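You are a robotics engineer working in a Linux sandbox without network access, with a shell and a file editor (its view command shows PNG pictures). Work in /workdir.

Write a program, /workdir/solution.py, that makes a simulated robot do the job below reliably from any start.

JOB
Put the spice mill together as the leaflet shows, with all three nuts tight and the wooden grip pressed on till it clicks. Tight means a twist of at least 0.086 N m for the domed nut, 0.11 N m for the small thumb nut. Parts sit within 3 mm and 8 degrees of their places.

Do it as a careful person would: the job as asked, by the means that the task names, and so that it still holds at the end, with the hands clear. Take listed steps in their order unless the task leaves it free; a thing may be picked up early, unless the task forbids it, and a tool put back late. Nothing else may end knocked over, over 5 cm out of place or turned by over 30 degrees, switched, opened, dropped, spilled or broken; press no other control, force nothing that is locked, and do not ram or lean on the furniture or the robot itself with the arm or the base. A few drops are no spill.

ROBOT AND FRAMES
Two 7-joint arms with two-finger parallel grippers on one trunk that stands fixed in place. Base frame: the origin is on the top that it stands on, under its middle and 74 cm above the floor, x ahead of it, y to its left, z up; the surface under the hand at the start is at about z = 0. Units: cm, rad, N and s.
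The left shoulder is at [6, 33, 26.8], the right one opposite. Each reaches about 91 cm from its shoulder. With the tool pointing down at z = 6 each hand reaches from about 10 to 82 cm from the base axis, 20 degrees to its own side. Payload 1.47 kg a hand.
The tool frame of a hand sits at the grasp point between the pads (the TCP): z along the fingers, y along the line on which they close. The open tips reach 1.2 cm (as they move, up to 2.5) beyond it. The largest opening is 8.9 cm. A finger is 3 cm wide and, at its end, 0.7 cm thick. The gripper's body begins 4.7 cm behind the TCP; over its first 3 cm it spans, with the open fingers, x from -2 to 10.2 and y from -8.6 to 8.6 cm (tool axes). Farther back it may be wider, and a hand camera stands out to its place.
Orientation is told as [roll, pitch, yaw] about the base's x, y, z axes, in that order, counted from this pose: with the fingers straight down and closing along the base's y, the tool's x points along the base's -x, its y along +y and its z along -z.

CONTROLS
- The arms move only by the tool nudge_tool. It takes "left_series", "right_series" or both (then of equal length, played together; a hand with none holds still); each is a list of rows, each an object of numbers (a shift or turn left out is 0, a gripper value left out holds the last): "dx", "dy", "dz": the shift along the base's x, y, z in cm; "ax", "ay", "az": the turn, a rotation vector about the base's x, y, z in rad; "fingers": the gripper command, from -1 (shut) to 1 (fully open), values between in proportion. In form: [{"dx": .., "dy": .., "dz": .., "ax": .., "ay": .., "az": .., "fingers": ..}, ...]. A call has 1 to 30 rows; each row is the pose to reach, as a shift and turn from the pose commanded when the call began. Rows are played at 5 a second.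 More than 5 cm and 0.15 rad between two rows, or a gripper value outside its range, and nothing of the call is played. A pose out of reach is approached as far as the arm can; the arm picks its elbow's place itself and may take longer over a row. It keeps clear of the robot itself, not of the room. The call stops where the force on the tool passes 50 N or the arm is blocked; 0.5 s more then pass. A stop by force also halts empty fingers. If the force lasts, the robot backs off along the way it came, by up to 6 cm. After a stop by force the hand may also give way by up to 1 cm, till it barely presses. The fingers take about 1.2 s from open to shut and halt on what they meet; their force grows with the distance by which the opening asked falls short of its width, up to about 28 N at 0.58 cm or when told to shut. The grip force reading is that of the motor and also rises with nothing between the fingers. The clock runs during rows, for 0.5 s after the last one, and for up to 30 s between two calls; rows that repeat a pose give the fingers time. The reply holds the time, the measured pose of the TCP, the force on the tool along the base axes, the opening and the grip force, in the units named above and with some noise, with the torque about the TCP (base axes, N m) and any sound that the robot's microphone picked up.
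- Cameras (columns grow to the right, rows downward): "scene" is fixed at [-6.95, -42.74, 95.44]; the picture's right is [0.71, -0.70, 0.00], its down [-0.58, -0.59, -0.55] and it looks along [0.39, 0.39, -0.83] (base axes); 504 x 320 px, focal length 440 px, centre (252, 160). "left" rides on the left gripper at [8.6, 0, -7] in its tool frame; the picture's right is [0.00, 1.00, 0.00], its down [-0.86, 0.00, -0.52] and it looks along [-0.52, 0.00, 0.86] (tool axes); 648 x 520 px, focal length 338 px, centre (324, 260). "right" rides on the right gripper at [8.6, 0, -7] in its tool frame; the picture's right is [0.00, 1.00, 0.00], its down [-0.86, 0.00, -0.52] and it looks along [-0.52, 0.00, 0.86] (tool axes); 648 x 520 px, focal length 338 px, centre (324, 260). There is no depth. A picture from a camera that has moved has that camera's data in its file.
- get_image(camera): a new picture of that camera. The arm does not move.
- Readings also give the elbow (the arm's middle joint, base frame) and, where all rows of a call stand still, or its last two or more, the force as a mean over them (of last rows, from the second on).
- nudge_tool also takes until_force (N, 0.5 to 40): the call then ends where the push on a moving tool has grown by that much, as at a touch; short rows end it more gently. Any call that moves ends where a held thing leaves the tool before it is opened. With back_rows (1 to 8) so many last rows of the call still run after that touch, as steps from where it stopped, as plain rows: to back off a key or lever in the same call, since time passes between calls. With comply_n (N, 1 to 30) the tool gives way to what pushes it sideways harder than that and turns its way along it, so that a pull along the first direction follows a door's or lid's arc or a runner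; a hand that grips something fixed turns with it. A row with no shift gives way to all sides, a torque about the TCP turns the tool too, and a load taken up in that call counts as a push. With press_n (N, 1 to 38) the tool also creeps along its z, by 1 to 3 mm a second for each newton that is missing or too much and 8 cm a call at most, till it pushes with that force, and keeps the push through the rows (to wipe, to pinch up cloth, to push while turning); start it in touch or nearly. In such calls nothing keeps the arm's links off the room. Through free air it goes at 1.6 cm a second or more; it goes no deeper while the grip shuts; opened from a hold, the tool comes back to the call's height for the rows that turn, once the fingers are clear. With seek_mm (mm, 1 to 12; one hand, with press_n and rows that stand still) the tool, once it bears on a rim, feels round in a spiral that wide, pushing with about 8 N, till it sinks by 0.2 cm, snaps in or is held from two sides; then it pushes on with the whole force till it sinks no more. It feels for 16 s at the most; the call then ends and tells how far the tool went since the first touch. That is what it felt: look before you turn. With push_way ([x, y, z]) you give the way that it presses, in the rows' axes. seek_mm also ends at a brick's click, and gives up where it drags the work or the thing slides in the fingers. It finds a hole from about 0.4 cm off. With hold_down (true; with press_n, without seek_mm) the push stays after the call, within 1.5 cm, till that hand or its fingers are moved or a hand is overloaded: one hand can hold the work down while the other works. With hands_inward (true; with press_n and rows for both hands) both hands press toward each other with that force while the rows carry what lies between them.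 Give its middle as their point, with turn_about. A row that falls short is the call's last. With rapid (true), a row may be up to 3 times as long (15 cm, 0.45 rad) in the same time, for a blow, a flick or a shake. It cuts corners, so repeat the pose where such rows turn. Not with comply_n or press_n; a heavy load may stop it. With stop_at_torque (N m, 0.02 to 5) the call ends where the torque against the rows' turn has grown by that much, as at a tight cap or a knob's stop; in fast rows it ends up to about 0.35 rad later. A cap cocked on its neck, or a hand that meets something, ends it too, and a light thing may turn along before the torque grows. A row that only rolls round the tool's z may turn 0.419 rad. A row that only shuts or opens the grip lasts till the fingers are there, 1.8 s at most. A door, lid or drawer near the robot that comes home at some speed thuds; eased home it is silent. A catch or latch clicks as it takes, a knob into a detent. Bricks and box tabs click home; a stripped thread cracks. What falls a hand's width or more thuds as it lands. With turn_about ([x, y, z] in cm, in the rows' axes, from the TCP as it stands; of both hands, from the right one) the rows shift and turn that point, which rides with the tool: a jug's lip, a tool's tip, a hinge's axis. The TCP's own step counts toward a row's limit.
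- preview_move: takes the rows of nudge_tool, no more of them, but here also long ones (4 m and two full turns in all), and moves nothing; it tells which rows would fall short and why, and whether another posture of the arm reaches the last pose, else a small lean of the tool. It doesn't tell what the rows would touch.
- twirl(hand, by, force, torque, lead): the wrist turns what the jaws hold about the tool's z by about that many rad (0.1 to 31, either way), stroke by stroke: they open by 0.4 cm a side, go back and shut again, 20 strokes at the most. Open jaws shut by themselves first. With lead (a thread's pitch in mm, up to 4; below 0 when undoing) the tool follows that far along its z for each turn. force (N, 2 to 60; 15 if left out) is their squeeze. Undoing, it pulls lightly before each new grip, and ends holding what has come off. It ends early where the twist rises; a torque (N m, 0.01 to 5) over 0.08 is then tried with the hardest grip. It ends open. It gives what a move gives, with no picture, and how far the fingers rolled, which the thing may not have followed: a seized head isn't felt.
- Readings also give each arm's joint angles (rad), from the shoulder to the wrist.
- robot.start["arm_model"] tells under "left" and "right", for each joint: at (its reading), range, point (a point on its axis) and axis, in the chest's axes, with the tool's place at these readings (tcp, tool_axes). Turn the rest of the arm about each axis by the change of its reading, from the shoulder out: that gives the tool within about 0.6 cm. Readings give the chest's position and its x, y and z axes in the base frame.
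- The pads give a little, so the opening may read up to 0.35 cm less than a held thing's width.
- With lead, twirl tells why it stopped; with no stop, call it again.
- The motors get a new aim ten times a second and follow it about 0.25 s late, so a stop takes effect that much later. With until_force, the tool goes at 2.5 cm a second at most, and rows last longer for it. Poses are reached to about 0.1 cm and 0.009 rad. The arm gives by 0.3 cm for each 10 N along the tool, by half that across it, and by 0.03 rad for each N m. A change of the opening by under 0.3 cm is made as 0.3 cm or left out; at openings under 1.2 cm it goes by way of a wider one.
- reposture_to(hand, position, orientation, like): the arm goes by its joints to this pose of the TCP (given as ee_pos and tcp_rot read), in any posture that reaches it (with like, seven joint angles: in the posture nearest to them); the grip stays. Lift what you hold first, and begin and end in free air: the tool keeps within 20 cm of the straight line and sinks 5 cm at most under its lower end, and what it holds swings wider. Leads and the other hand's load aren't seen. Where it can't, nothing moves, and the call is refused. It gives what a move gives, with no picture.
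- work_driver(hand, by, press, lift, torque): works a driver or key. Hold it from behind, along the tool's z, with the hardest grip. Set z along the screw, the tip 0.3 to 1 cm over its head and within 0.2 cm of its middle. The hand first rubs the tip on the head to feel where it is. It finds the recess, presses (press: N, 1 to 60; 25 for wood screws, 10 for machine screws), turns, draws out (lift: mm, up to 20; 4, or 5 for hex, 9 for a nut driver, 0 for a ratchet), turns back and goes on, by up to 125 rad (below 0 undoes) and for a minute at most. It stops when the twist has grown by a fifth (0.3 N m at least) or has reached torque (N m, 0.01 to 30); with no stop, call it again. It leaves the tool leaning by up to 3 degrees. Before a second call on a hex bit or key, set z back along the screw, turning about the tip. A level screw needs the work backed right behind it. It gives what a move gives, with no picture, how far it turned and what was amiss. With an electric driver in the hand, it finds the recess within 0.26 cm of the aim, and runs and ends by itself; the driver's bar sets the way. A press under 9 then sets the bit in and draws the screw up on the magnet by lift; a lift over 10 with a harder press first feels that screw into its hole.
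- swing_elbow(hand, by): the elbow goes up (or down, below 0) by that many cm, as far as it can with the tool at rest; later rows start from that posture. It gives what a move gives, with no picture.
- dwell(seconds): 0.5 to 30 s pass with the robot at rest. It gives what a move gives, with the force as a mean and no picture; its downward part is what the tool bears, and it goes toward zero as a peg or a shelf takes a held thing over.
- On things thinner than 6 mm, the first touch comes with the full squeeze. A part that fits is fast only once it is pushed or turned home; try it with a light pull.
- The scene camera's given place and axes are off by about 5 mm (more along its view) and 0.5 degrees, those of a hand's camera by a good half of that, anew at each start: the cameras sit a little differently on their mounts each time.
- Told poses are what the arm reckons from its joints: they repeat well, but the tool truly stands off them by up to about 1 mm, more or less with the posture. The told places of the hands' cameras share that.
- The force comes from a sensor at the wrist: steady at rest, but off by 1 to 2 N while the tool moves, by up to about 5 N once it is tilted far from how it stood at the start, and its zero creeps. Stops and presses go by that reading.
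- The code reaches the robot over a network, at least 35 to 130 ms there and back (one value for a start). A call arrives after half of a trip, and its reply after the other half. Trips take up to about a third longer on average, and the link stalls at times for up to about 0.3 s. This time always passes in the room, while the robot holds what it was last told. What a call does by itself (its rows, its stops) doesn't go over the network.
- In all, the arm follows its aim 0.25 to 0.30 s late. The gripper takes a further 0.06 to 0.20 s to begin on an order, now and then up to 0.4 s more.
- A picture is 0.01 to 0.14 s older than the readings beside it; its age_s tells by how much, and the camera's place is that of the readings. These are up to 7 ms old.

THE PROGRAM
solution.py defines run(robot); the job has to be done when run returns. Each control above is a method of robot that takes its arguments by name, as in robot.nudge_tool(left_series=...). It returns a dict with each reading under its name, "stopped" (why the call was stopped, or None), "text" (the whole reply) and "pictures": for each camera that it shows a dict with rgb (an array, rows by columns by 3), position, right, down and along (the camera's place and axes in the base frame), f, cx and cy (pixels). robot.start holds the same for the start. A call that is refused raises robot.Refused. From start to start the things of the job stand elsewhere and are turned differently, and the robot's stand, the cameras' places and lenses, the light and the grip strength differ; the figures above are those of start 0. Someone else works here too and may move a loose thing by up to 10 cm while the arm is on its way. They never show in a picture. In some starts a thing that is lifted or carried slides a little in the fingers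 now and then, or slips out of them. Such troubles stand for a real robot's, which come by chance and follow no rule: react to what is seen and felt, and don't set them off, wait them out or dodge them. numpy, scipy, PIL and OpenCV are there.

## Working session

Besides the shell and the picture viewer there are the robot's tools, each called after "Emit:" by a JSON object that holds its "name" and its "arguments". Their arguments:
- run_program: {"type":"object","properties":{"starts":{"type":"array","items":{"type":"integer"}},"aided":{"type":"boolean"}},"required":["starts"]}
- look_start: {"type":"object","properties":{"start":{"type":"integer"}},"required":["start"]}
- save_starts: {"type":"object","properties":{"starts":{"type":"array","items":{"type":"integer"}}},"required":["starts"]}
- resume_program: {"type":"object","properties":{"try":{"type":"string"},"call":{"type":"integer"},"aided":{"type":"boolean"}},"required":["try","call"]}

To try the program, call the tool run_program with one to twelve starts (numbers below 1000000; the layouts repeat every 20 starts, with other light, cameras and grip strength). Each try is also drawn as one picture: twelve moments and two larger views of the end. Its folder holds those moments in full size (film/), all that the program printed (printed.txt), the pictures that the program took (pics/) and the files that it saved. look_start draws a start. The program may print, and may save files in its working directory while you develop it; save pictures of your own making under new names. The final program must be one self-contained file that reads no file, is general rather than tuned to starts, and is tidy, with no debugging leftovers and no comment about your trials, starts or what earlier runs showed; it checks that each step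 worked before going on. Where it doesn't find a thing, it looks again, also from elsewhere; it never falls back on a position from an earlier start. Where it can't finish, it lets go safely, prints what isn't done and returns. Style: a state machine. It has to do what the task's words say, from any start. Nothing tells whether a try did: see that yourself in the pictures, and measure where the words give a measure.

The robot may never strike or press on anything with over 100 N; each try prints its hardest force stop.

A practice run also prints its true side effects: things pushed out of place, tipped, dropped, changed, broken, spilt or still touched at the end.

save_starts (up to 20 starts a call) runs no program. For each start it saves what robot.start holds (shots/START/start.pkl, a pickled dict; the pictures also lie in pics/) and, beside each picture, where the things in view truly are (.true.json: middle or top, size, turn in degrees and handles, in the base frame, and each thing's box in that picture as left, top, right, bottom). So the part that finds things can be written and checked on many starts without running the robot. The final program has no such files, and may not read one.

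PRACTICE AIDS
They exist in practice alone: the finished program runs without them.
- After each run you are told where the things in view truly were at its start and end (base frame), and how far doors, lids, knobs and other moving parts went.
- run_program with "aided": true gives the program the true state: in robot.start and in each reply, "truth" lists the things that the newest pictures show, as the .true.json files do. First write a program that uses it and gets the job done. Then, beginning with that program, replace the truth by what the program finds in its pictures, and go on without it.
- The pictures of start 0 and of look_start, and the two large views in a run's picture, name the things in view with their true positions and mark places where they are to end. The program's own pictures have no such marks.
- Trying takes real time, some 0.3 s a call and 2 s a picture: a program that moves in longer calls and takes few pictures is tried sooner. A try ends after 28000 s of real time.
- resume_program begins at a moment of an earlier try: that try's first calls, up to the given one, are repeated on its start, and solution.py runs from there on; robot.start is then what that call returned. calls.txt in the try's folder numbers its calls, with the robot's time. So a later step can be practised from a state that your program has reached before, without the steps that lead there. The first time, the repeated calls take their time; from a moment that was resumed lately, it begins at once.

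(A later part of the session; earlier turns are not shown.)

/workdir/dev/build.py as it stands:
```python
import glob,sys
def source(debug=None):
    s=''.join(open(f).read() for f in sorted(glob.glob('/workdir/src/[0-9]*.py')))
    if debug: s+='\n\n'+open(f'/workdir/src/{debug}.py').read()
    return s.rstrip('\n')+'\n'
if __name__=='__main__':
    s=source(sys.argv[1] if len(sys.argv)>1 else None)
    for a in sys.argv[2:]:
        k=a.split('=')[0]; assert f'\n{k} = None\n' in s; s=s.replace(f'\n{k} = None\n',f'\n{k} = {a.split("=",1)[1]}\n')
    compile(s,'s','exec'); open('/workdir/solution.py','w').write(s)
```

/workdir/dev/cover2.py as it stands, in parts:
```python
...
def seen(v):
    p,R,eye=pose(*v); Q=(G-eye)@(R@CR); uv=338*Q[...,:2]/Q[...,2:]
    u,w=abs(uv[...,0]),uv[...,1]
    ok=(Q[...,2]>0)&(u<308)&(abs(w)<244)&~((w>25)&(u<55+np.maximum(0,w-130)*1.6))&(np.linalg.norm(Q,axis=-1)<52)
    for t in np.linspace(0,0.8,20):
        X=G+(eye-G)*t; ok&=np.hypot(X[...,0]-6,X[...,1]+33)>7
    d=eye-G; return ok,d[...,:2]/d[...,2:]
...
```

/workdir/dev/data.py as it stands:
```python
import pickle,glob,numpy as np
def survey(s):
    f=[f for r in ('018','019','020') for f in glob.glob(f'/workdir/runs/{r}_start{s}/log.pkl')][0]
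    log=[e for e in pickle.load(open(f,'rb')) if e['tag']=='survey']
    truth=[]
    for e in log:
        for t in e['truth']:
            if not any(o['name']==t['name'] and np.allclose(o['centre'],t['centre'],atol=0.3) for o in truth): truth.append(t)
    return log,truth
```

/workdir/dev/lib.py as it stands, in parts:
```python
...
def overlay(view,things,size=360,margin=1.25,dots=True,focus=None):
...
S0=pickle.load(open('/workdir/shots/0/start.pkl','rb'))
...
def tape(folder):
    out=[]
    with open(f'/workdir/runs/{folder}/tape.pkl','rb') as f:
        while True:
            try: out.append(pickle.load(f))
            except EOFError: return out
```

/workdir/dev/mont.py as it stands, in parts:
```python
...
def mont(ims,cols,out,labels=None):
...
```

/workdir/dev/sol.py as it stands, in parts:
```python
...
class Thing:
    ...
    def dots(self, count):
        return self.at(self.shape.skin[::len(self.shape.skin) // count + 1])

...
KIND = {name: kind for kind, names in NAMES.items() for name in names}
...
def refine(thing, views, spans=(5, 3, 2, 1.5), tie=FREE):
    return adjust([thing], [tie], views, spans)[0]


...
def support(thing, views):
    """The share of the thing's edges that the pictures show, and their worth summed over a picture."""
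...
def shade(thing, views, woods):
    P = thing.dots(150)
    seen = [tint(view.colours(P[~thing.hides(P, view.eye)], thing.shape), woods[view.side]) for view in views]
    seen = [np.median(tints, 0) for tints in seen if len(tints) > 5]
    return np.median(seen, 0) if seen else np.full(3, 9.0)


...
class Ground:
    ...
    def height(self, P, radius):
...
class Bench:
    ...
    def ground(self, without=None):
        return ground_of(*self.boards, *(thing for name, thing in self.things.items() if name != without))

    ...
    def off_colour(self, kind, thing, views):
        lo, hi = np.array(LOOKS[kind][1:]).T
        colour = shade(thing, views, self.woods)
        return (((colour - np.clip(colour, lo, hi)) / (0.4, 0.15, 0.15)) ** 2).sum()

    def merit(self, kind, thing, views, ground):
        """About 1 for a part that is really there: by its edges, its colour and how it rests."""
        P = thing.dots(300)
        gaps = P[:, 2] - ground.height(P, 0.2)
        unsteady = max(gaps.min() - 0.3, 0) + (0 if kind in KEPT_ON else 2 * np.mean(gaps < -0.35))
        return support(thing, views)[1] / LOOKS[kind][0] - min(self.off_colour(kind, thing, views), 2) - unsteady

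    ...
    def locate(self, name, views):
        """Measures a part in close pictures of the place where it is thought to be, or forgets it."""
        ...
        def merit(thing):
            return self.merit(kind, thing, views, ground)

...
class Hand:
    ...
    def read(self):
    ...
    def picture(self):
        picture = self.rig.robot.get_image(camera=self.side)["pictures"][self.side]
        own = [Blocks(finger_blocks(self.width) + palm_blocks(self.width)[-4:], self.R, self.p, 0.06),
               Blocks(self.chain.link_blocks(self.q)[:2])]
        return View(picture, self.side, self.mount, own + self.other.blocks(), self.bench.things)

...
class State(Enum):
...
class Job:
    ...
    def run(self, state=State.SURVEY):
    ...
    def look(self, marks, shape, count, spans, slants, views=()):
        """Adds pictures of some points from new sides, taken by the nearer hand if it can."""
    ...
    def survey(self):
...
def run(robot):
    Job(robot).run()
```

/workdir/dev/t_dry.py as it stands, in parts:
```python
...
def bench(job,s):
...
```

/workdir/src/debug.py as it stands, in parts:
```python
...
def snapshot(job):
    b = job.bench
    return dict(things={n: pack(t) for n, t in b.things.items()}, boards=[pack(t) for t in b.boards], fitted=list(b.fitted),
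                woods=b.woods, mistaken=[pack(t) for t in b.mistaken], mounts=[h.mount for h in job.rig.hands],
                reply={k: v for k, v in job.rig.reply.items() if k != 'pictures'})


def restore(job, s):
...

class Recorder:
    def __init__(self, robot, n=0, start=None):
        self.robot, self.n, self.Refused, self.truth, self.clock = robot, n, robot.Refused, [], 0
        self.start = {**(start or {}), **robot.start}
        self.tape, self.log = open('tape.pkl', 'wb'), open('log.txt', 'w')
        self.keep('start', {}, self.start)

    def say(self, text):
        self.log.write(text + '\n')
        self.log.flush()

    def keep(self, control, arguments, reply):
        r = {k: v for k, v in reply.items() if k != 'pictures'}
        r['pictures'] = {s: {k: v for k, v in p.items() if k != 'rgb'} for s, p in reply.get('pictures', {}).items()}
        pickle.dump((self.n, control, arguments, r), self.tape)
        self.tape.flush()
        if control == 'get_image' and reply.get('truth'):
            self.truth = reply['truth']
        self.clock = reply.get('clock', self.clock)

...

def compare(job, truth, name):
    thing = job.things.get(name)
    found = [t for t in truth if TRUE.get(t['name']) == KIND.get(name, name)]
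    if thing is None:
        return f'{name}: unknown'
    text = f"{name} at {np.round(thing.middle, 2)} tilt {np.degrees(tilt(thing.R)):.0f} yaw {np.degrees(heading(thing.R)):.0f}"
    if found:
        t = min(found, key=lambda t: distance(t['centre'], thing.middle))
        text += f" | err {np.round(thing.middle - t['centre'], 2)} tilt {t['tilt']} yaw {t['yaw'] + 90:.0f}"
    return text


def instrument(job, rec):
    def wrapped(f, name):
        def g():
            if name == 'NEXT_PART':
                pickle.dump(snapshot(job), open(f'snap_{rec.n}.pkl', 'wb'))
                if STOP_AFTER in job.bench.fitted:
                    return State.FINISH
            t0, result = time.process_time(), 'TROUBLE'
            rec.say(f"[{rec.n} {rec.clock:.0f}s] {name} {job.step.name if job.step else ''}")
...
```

```bash
cd /workdir && cat >> dev/lib.py <<'E'
_dbg=open('/workdir/src/debug.py').read(); exec(_dbg[:_dbg.index('class Recorder')].replace('TRUE = ','_T = ')); exec(_dbg[_dbg.index('def compare'):_dbg.index('def instrument')])
class Replay:
    """plays a try's replies back"""
    class Refused(Exception): pass
    def __init__(s,folder,n):
        s.folder=folder; s.T={e[0]:e for e in tape(folder)}; s.n=n; s.start=S0; s.truth=[]
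    def reply(s,n):
        r=dict(s.T[n][3])
        if s.T[n][1]=='get_image':
            side=s.T[n][2]['camera']; f=f'/workdir/runs/{s.folder}/pics/{n:03d}_{side}.png'
            r['pictures']={side:{**r['pictures'][side],'rgb':cv2.imread(f)[:,:,::-1].copy()}}; s.truth=r.get('truth') or s.truth
        return r
    def __getattr__(s,ctl):
        def call(**a):
            s.n+=1
            if s.n not in s.T or s.T[s.n][1]!=ctl: raise EOFError(f'diverged at {s.n}')
            if 'refused' in s.T[s.n][3]: raise s.Refused(s.T[s.n][3]['refused'])
            return s.reply(s.n)
        return call
def job_at(folder,n):
    k=max(k for k in (int(f.split('_')[-1][:-4]) for f in glob.glob(f'/workdir/runs/{folder}/snap_*.pkl')) if k<=n)
    job=Job(Replay(folder,k)); restore(job,pickle.load(open(f'/workdir/runs/{folder}/snap_{k}.pkl','rb'))); return job
def view_at(job,n):
    r=job.rig.robot; k=n
    while r.T[k][1]=='get_image' or 'refused' in r.T[k][3]: k-=1
    job.rig.reply=r.T[k][3]
    for h in job.rig.hands: h.read()
    r.n=n-1; return (job.left if r.T[n][2]['camera']=='left' else job.right).picture()
def pics_in(job,a,b): return [n for n in range(a,b+1) if job.rig.robot.T[n][1]=='get_image']
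E
cat > dev/t_loc.py <<'E'
from lib import *
folder,name,a,b=sys.argv[1],sys.argv[2],int(sys.argv[3]),int(sys.argv[4])
job=job_at(folder,a); B=job.bench; vs=[view_at(job,n) for n in pics_in(job,a,b)]; guess=job.things[name]; kind=KIND[name]
print(compare(job,job.rig.robot.truth,name))
ok=B.locate(name,vs); print(ok,compare(job,job.rig.robot.truth,name))
th=job.things.pop(name,None) or refine(guess,vs); g=B.ground()
P=th.dots(300); gaps=P[:,2]-g.height(P,.2)
print('merit',B.merit(kind,th,vs,g),'support',[support(th,[v]) for v in vs],'colour',shade(th,vs,B.woods),B.off_colour(kind,th,vs),'gap',gaps.min(),np.mean(gaps<-.35))
mont([overlay(v,th,480,1.6) for v in vs]+[cv2.resize(v.rgb[:,:,::-1],(480,385)) for v in vs],len(vs),'/workdir/m1.png')
E
cat dev/mont.py; export OMP_NUM_THREADS=1 OPENBLAS_NUM_THREADS=1; sed -n '/^\[220 .*FIND/,/^\[228/p' runs/021_start6/log.txt | cut -c1-150; python dev/t_loc.py 021_start6 ring 221 228
```

```text
import cv2,numpy as np,sys
def mont(ims,cols,out,labels=None):
    h=max(i.shape[0] for i in ims); w=max(i.shape[1] for i in ims)
    rows=(len(ims)+cols-1)//cols
    M=np.zeros((rows*h,cols*w,3),np.uint8)
    for k,i in enumerate(ims):
        y,x=(k//cols)*h,(k%cols)*w
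        M[y:y+i.shape[0],x:x+i.shape[1]]=i
        if labels: cv2.putText(M,str(labels[k]),(x+3,y+14),0,0.5,(0,255,255),1)
    cv2.imwrite(out,M)
[220 376s] FIND ring
    221 l 2  p 38.25,13.60,16.50 r -0.00,-0.58,2.65 w 1.19 F 0.2,-0.2,0.0 Tz 0.000
    222 l 7  p 38.22,13.56,28.00 r -0.00,-0.58,2.65 w 1.19 F 0.2,0.0,-1.2 Tz 0.030
    223 l reposture_to  p 45.93,39.71,27.99 r -0.00,-0.28,2.10 w 1.19 F 0.3,-0.2,-1.0 Tz 0.020
    224 l 8  p 45.94,39.60,14.54 r 0.00,-0.28,2.10 w 1.19 F 0.4,-0.2,-1.3 Tz 0.030
    225 pic left
    226 l 2  p 45.95,39.60,14.55 r 0.00,-0.28,2.10 w 1.19 F 0.4,-0.1,-1.0 Tz 0.030
    227 l reposture_to  p 45.34,43.80,15.11 r -0.00,-0.08,-2.79 w 1.19 F 0.1,0.0,-1.2 Tz 0.020
    228 pic left
  => SEARCH cpu 0.8 ring: unknown
[228 388s] SEARCH ring[ WARN:0@0.221] global loadsave.cpp:275 findDecoder imread_('/workdir/runs/021_start6/pics/225_left.png'): can't open/read file: check file path/integrity
Traceback (most recent call last):
  File "/workdir/dev/t_loc.py", line 3, in <module>
    job=job_at(folder,a); B=job.bench; vs=[view_at(job,n) for n in pics_in(job,a,b)]; guess=job.things[name]; kind=KIND[name]
                                           ~~~~~~~^^^^^^^
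  File "/workdir/dev/lib.py", line 69, in view_at
    r.n=n-1; return (job.left if r.T[n][2]['camera']=='left' else job.right).picture()
                    ~~~~~~~~~~~~~~~~~~~~~~~~~~~~~~~~~~~~~~~~~~~~~~~~~~~~~~~~~~~~~~~~^^
  File "/workdir/dev/sol.py", line 1090, in picture
    picture = self.rig.robot.get_image(camera=self.side)["pictures"][self.side]
              ~~~~~~~~~~~~~~~~~~~~~~~~^^^^^^^^^^^^^^^^^^
  File "/workdir/dev/lib.py", line 59, in call
    return s.reply(s.n)
           ~~~~~~~^^^^^
  File "/workdir/dev/lib.py", line 52, in reply
    r['pictures']={side:{**r['pictures'][side],'rgb':cv2.imread(f)[:,:,::-1].copy()}}; s.truth=r.get('truth') or s.truth
                                                     ~~~~~~~~~~~~~^^^^^^^^^^
TypeError: 'NoneType' object is not subscriptable
```

```bash
cd /workdir && ls runs/021_start6/pics | grep png | tr '\n' ' '; echo; ls runs/021_start6; du -sh runs/021_start6 runs; df -h /workdir | tail -1; grep -c ' pic ' runs/021_start6/log.txt; sed -n '220,230p' runs/021_start6/calls.txt
```

```text
000_left.png 000_right.png 000_scene.png 006_left.png 008_left.png 010_left.png 013_left.png 016_left.png 018_left.png 024_right.png 026_right.png 028_right.png 031_right.png 033_right.png 036_right.png 040_left.png 042_left.png 046_left.png 061_left.png 063_left.png 067_left.png 083_left.png 084_right.png 088_left.png 089_right.png 098_left.png 099_right.png 108_left.png 109_right.png 113_left.png 114_right.png 123_left.png 124_right.png 133_left.png 134_right.png 138_left.png 140_right.png 148_left.png 149_right.png 167_left.png 168_right.png 171_left.png 174_left.png 177_left.png 192_left.png 193_right.png 196_left.png 197_right.png 209_left.png 210_right.png 217_left.png 219_left.png 224_left.png 237_left.png 238_right.png 241_left.png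 242_right.png 254_left.png 255_right.png 262_left.png 265_left.png 268_left.png 271_left.png 274_left.png 277_left.png 281_right.png 283_right.png 285_right.png 287_right.png 291_left.png 294_left.png 298_left.png 301_left.png 308_right.png 310_right.png 313_right.png 315_right.png 319_left.png 321_left.png 323_left.png 325_left.png 327_left.png 329_left.png 333_left.png 346_left.png 347_right.png 350_left.png 351_right.png 360_left.png 361_right.png 366_left.png 367_right.png 385_left.png 386_right.png 392_left.png 394_left.png 396_left.png 398_left.png 400_left.png 402_left.png 406_right.png 408_right.png 410_right.png 412_right.png 415_left.png 417_left.png 419_left.png 421_left.png 423_left.png 426_left.png 428_left.png 430_left.png 432_left.png 434_left.png 437_right.png 439_right.png 441_right.png 443_right.png 445_right.png 447_right.png 451_left.png 453_left.png 455_left.png 457_left.png 459_left.png 461_left.png 464_right.png 466_right.png 468_right.png 470_right.png 473_left.png 476_left.png 478_left.png 480_left.png 482_left.png 484_left.png 486_left.png 488_left.png 490_left.png 492_left.png 495_right.png 497_right.png 499_right.png 502_right.png 504_right.png 506_right.png 509_left.png 511_left.png 513_left.png 515_left.png 517_left.png 519_left.png 523_right.png 525_right.png 527_right.png 529_right.png 532_left.png 534_left.png 536_left.png 538_left.png 540_left.png 542_left.png 544_left.png 546_left.png 548_left.png 551_left.png 554_right.png 556_right.png 558_right.png 560_right.png 562_right.png 564_right.png 567_left.png 569_left.png 
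calls.txt
film
film.png
log.txt
pics
printed.txt
snap_141.pkl
snap_179.pkl
snap_220.pkl
snap_28.pkl
snap_343.pkl
solution.py
tape.pkl
94M	runs/021_start6
891M	runs
/dev/vda        252G  2.5G   79G   3% /
171
220 376.4 s reposture_to
221 378.5 s nudge_tool
222 380.6 s nudge_tool
223 382.6 s reposture_to
224 384.9 s nudge_tool
225 385.0 s get_image
226 386.1 s nudge_tool
227 388.1 s reposture_to
228 388.2 s get_image
229 390.0 s nudge_tool
230 391.2 s reposture_to
```

```bash
cd /workdir && python - <<'E'
s=open('dev/lib.py').read()
s=s.replace("s.n=n; s.start=S0; s.truth=[]","s.n=n; s.start=S0; s.truth=[]\n        fs=sorted(glob.glob(f'/workdir/runs/{folder}/pics/*.png'),key=lambda f:int(f.split('/')[-1].split('_')[0])); s.files=dict(zip([k for k in s.T if s.T[k][1]=='get_image'][::-1],fs[::-1]))")
s=s.replace("f=f'/workdir/runs/{s.folder}/pics/{n:03d}_{side}.png'","f=s.files[n]; assert side in f")
open('dev/lib.py','w').write(s)
E
export OMP_NUM_THREADS=1 OPENBLAS_NUM_THREADS=1; python dev/t_loc.py 021_start6 hopper 344 350
```

```text
hopper at [28.   42.08  3.52] tilt 0 yaw 90 | err [0.   0.08 0.22] tilt 0 yaw 90
False hopper: unknown
merit -0.7235415689771523 support [(np.float64(0.7612312593143001), np.float64(26.432365885766785)), (np.float64(0.7672958490079163), np.float64(31.100037804233153))] colour [-1.41  1.02 -0.2 ] 1.631947943029783 gap 0.09832143361277113 0.0
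```

View /workdir/m1.png

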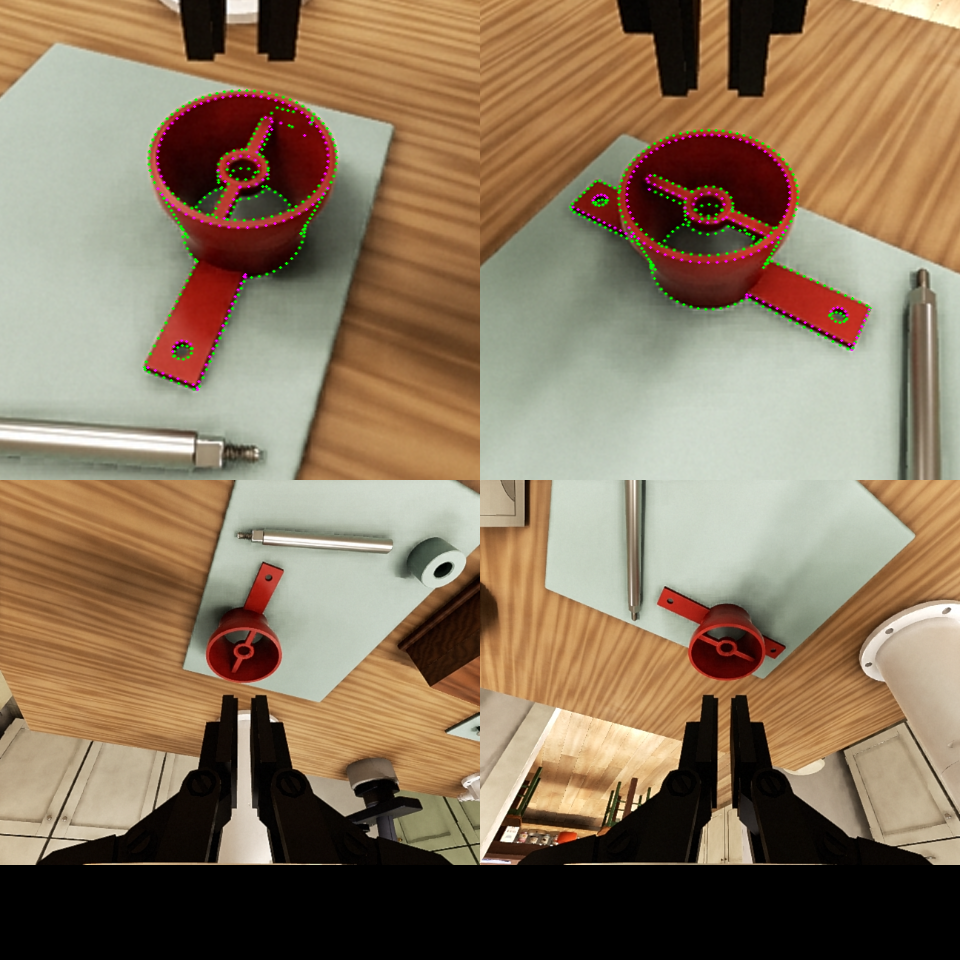

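```bash
cd /workdir && cat > dev/t_rep.py <<'E'
# replay a try up to call N, then show the last views with the things' outlines: t_rep.py folder N names [size]
from lib import *
import lib
folder,N,names=sys.argv[1],int(sys.argv[2]),sys.argv[3].split(',')
job=job_at(folder,N-1); r=job.rig.robot; seen=[]
pic=Hand.picture
def picture(h): v=pic(h); v.n=r.n; seen.append(v); return v
Hand.picture=picture
for k in list(r.T):
    if k>N: del r.T[k]
job.finish=lambda:None
try: job.run(State.NEXT_PART)
except EOFError as e: print(e)
vs=seen[-int(sys.argv[4]) if len(sys.argv)>4 else -2:]
for n in names: print(compare(job,r.truth,n),[np.round(support(job.things[n],[v]),2) for v in vs])
print([(v.n,v.mount) for v in vs])
mont([overlay(v,[job.things[n] for n in names],640,float(sys.argv[5]) if len(sys.argv)>5 else 1.5) for v in vs],2,'/workdir/m1.png')
E
export OMP_NUM_THREADS=1 OPENBLAS_NUM_THREADS=1; python dev/t_rep.py 021_start0 54 drawer,box
```

```text
diverged at 55
drawer at [26.29  3.11  2.94] tilt 1 yaw 2 | err [-0.01  0.01  0.24] tilt 2 yaw 3 [array([ 0.65, 10.47]), array([0.51, 5.21])]
box at [38.6   3.55  4.75] tilt 0 yaw 3 | err [ 0.1  -0.15 -0.05] tilt 0 yaw 2 [array([ 0.66, 34.23]), array([0.47, 0.24])]
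[(53, array([ 0.12, -0.19, -0.07, -0.  ,  0.  , -0.  ])), (54, array([ 0.33,  0.1 ,  0.34, -0.01,  0.  ,  0.  ]))]
```

View /workdir/m1.png

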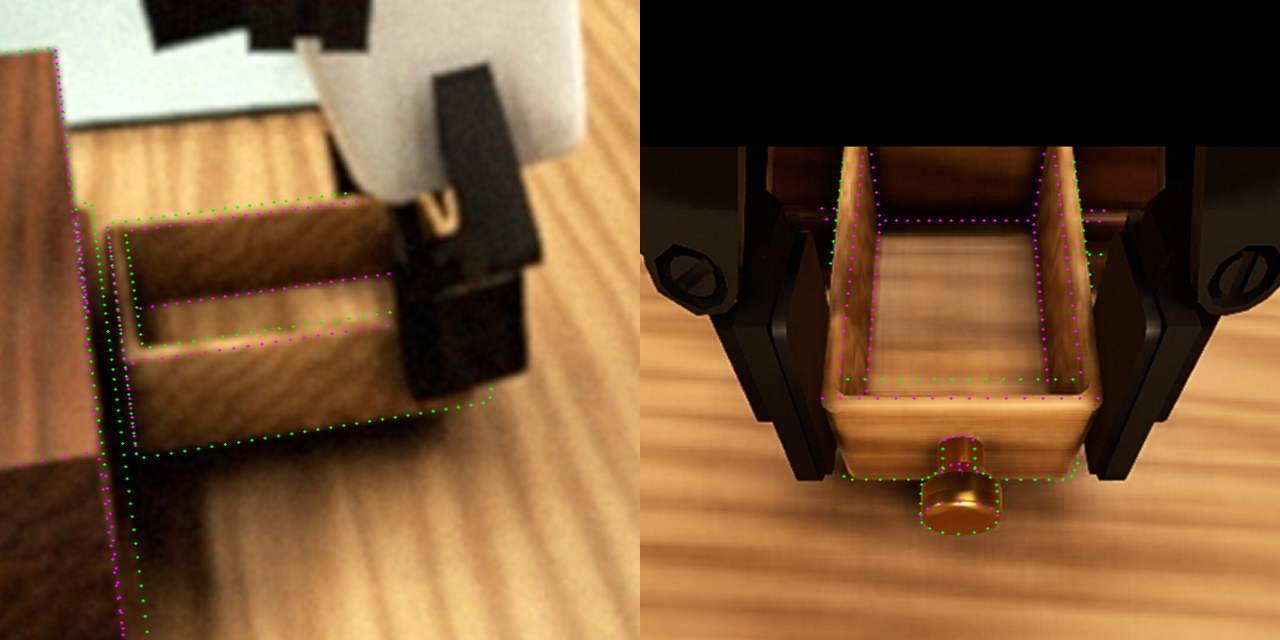

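```bash
cd /workdir && cat > dev/t_x.py <<'E'
from lib import *
job=job_at('021_start0',30); r=job.rig.robot
for k in list(r.T):
    if k>43: del r.T[k]
job.finish=lambda:None
try: job.run(State.NEXT_PART)
except EOFError as e: print(e)
r.T={e[0]:e for e in tape('021_start0')}
vs=[view_at(job,n) for n in (49,50)]; th=job.part
print(compare(job,r.truth,'drawer'),[np.round(support(th,[v]),2) for v in vs],job.right.mount)
ims=[overlay(v,th,640,1.3) for v in vs]+[overlay(v,th,640,1.3) for v in [view_at(job,n) for n in (31,33)] if 0]
job=job_at('021_start0',30); vs=[view_at(job,n) for n in (31,33)]; job.bench.locate('drawer',vs)
ims+=[overlay(v,job.things['drawer'],640,1.1) for v in vs]
mont(ims,2,'m1.png')
E
export OMP_NUM_THREADS=1 OPENBLAS_NUM_THREADS=1; python dev/t_x.py
```

```text
diverged at 44
drawer at [26.24  3.15 13.14] tilt 0 yaw 3 | err [-0.06 -0.05 -0.06] tilt 0 yaw 3 [array([0.35, 0.81]), array([0.37, 1.98])] [ 0.32  0.11  0.35 -0.    0.    0.  ]
```

View /workdir/m1.png

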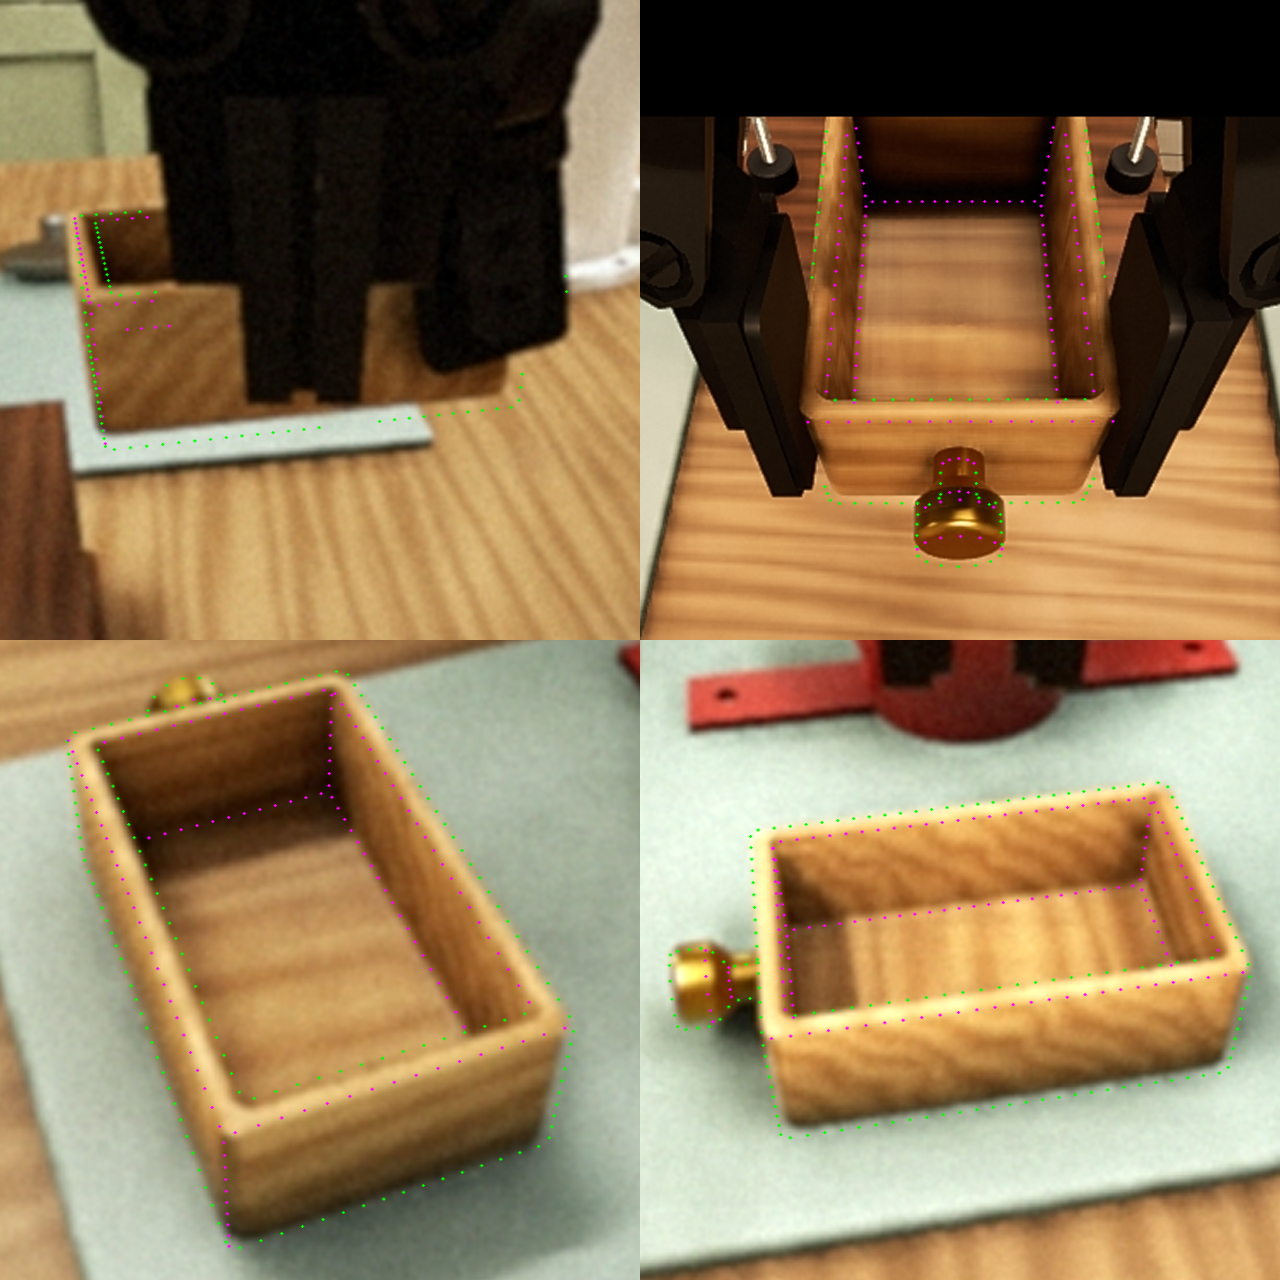

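```bash
cd /workdir && sed -i "s#    if debug: s+=.*#    for d in (debug.split(',') if debug else []): s+='\\\\n\\\\n'+open(f'/workdir/src/{d}.py').read()#" dev/build.py && cat > src/gather.py <<'E'
def run(robot):
    rec = Recorder(robot)
    job = Job(rec)
    job.visits[State.SURVEY] = 1
    job.survey()
    pickle.dump(snapshot(job), open(f'snap_{rec.n}.pkl', 'wb'))
    index = {}
    for name in ['box', *sorted(KIND, key=lambda n: -job.things[n].t[1] if n in job.things else 0)]:
        if name in job.things:
            try:
                part, first = job.things[name], rec.n
                span = 19 + part.shape.radius
                job.look(part.dots(30), part.shape, 3, (span, span + 5), (0.7, 0.5, 0.9))
                index[name] = first + 1, rec.n
            except Trouble as e:
                rec.say(f'{name} {e}')
    pickle.dump(index, open('index.pkl', 'wb'))
E
python dev/build.py debug,gather; cat dev/build.py | head -5
```

```text
import glob,sys
def source(debug=None):
    s=''.join(open(f).read() for f in sorted(glob.glob('/workdir/src/[0-9]*.py')))
    for d in (debug.split(',') if debug else []): s+='\n\n'+open(f'/workdir/src/{d}.py').read()
    return s.rstrip('\n')+'\n'
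```

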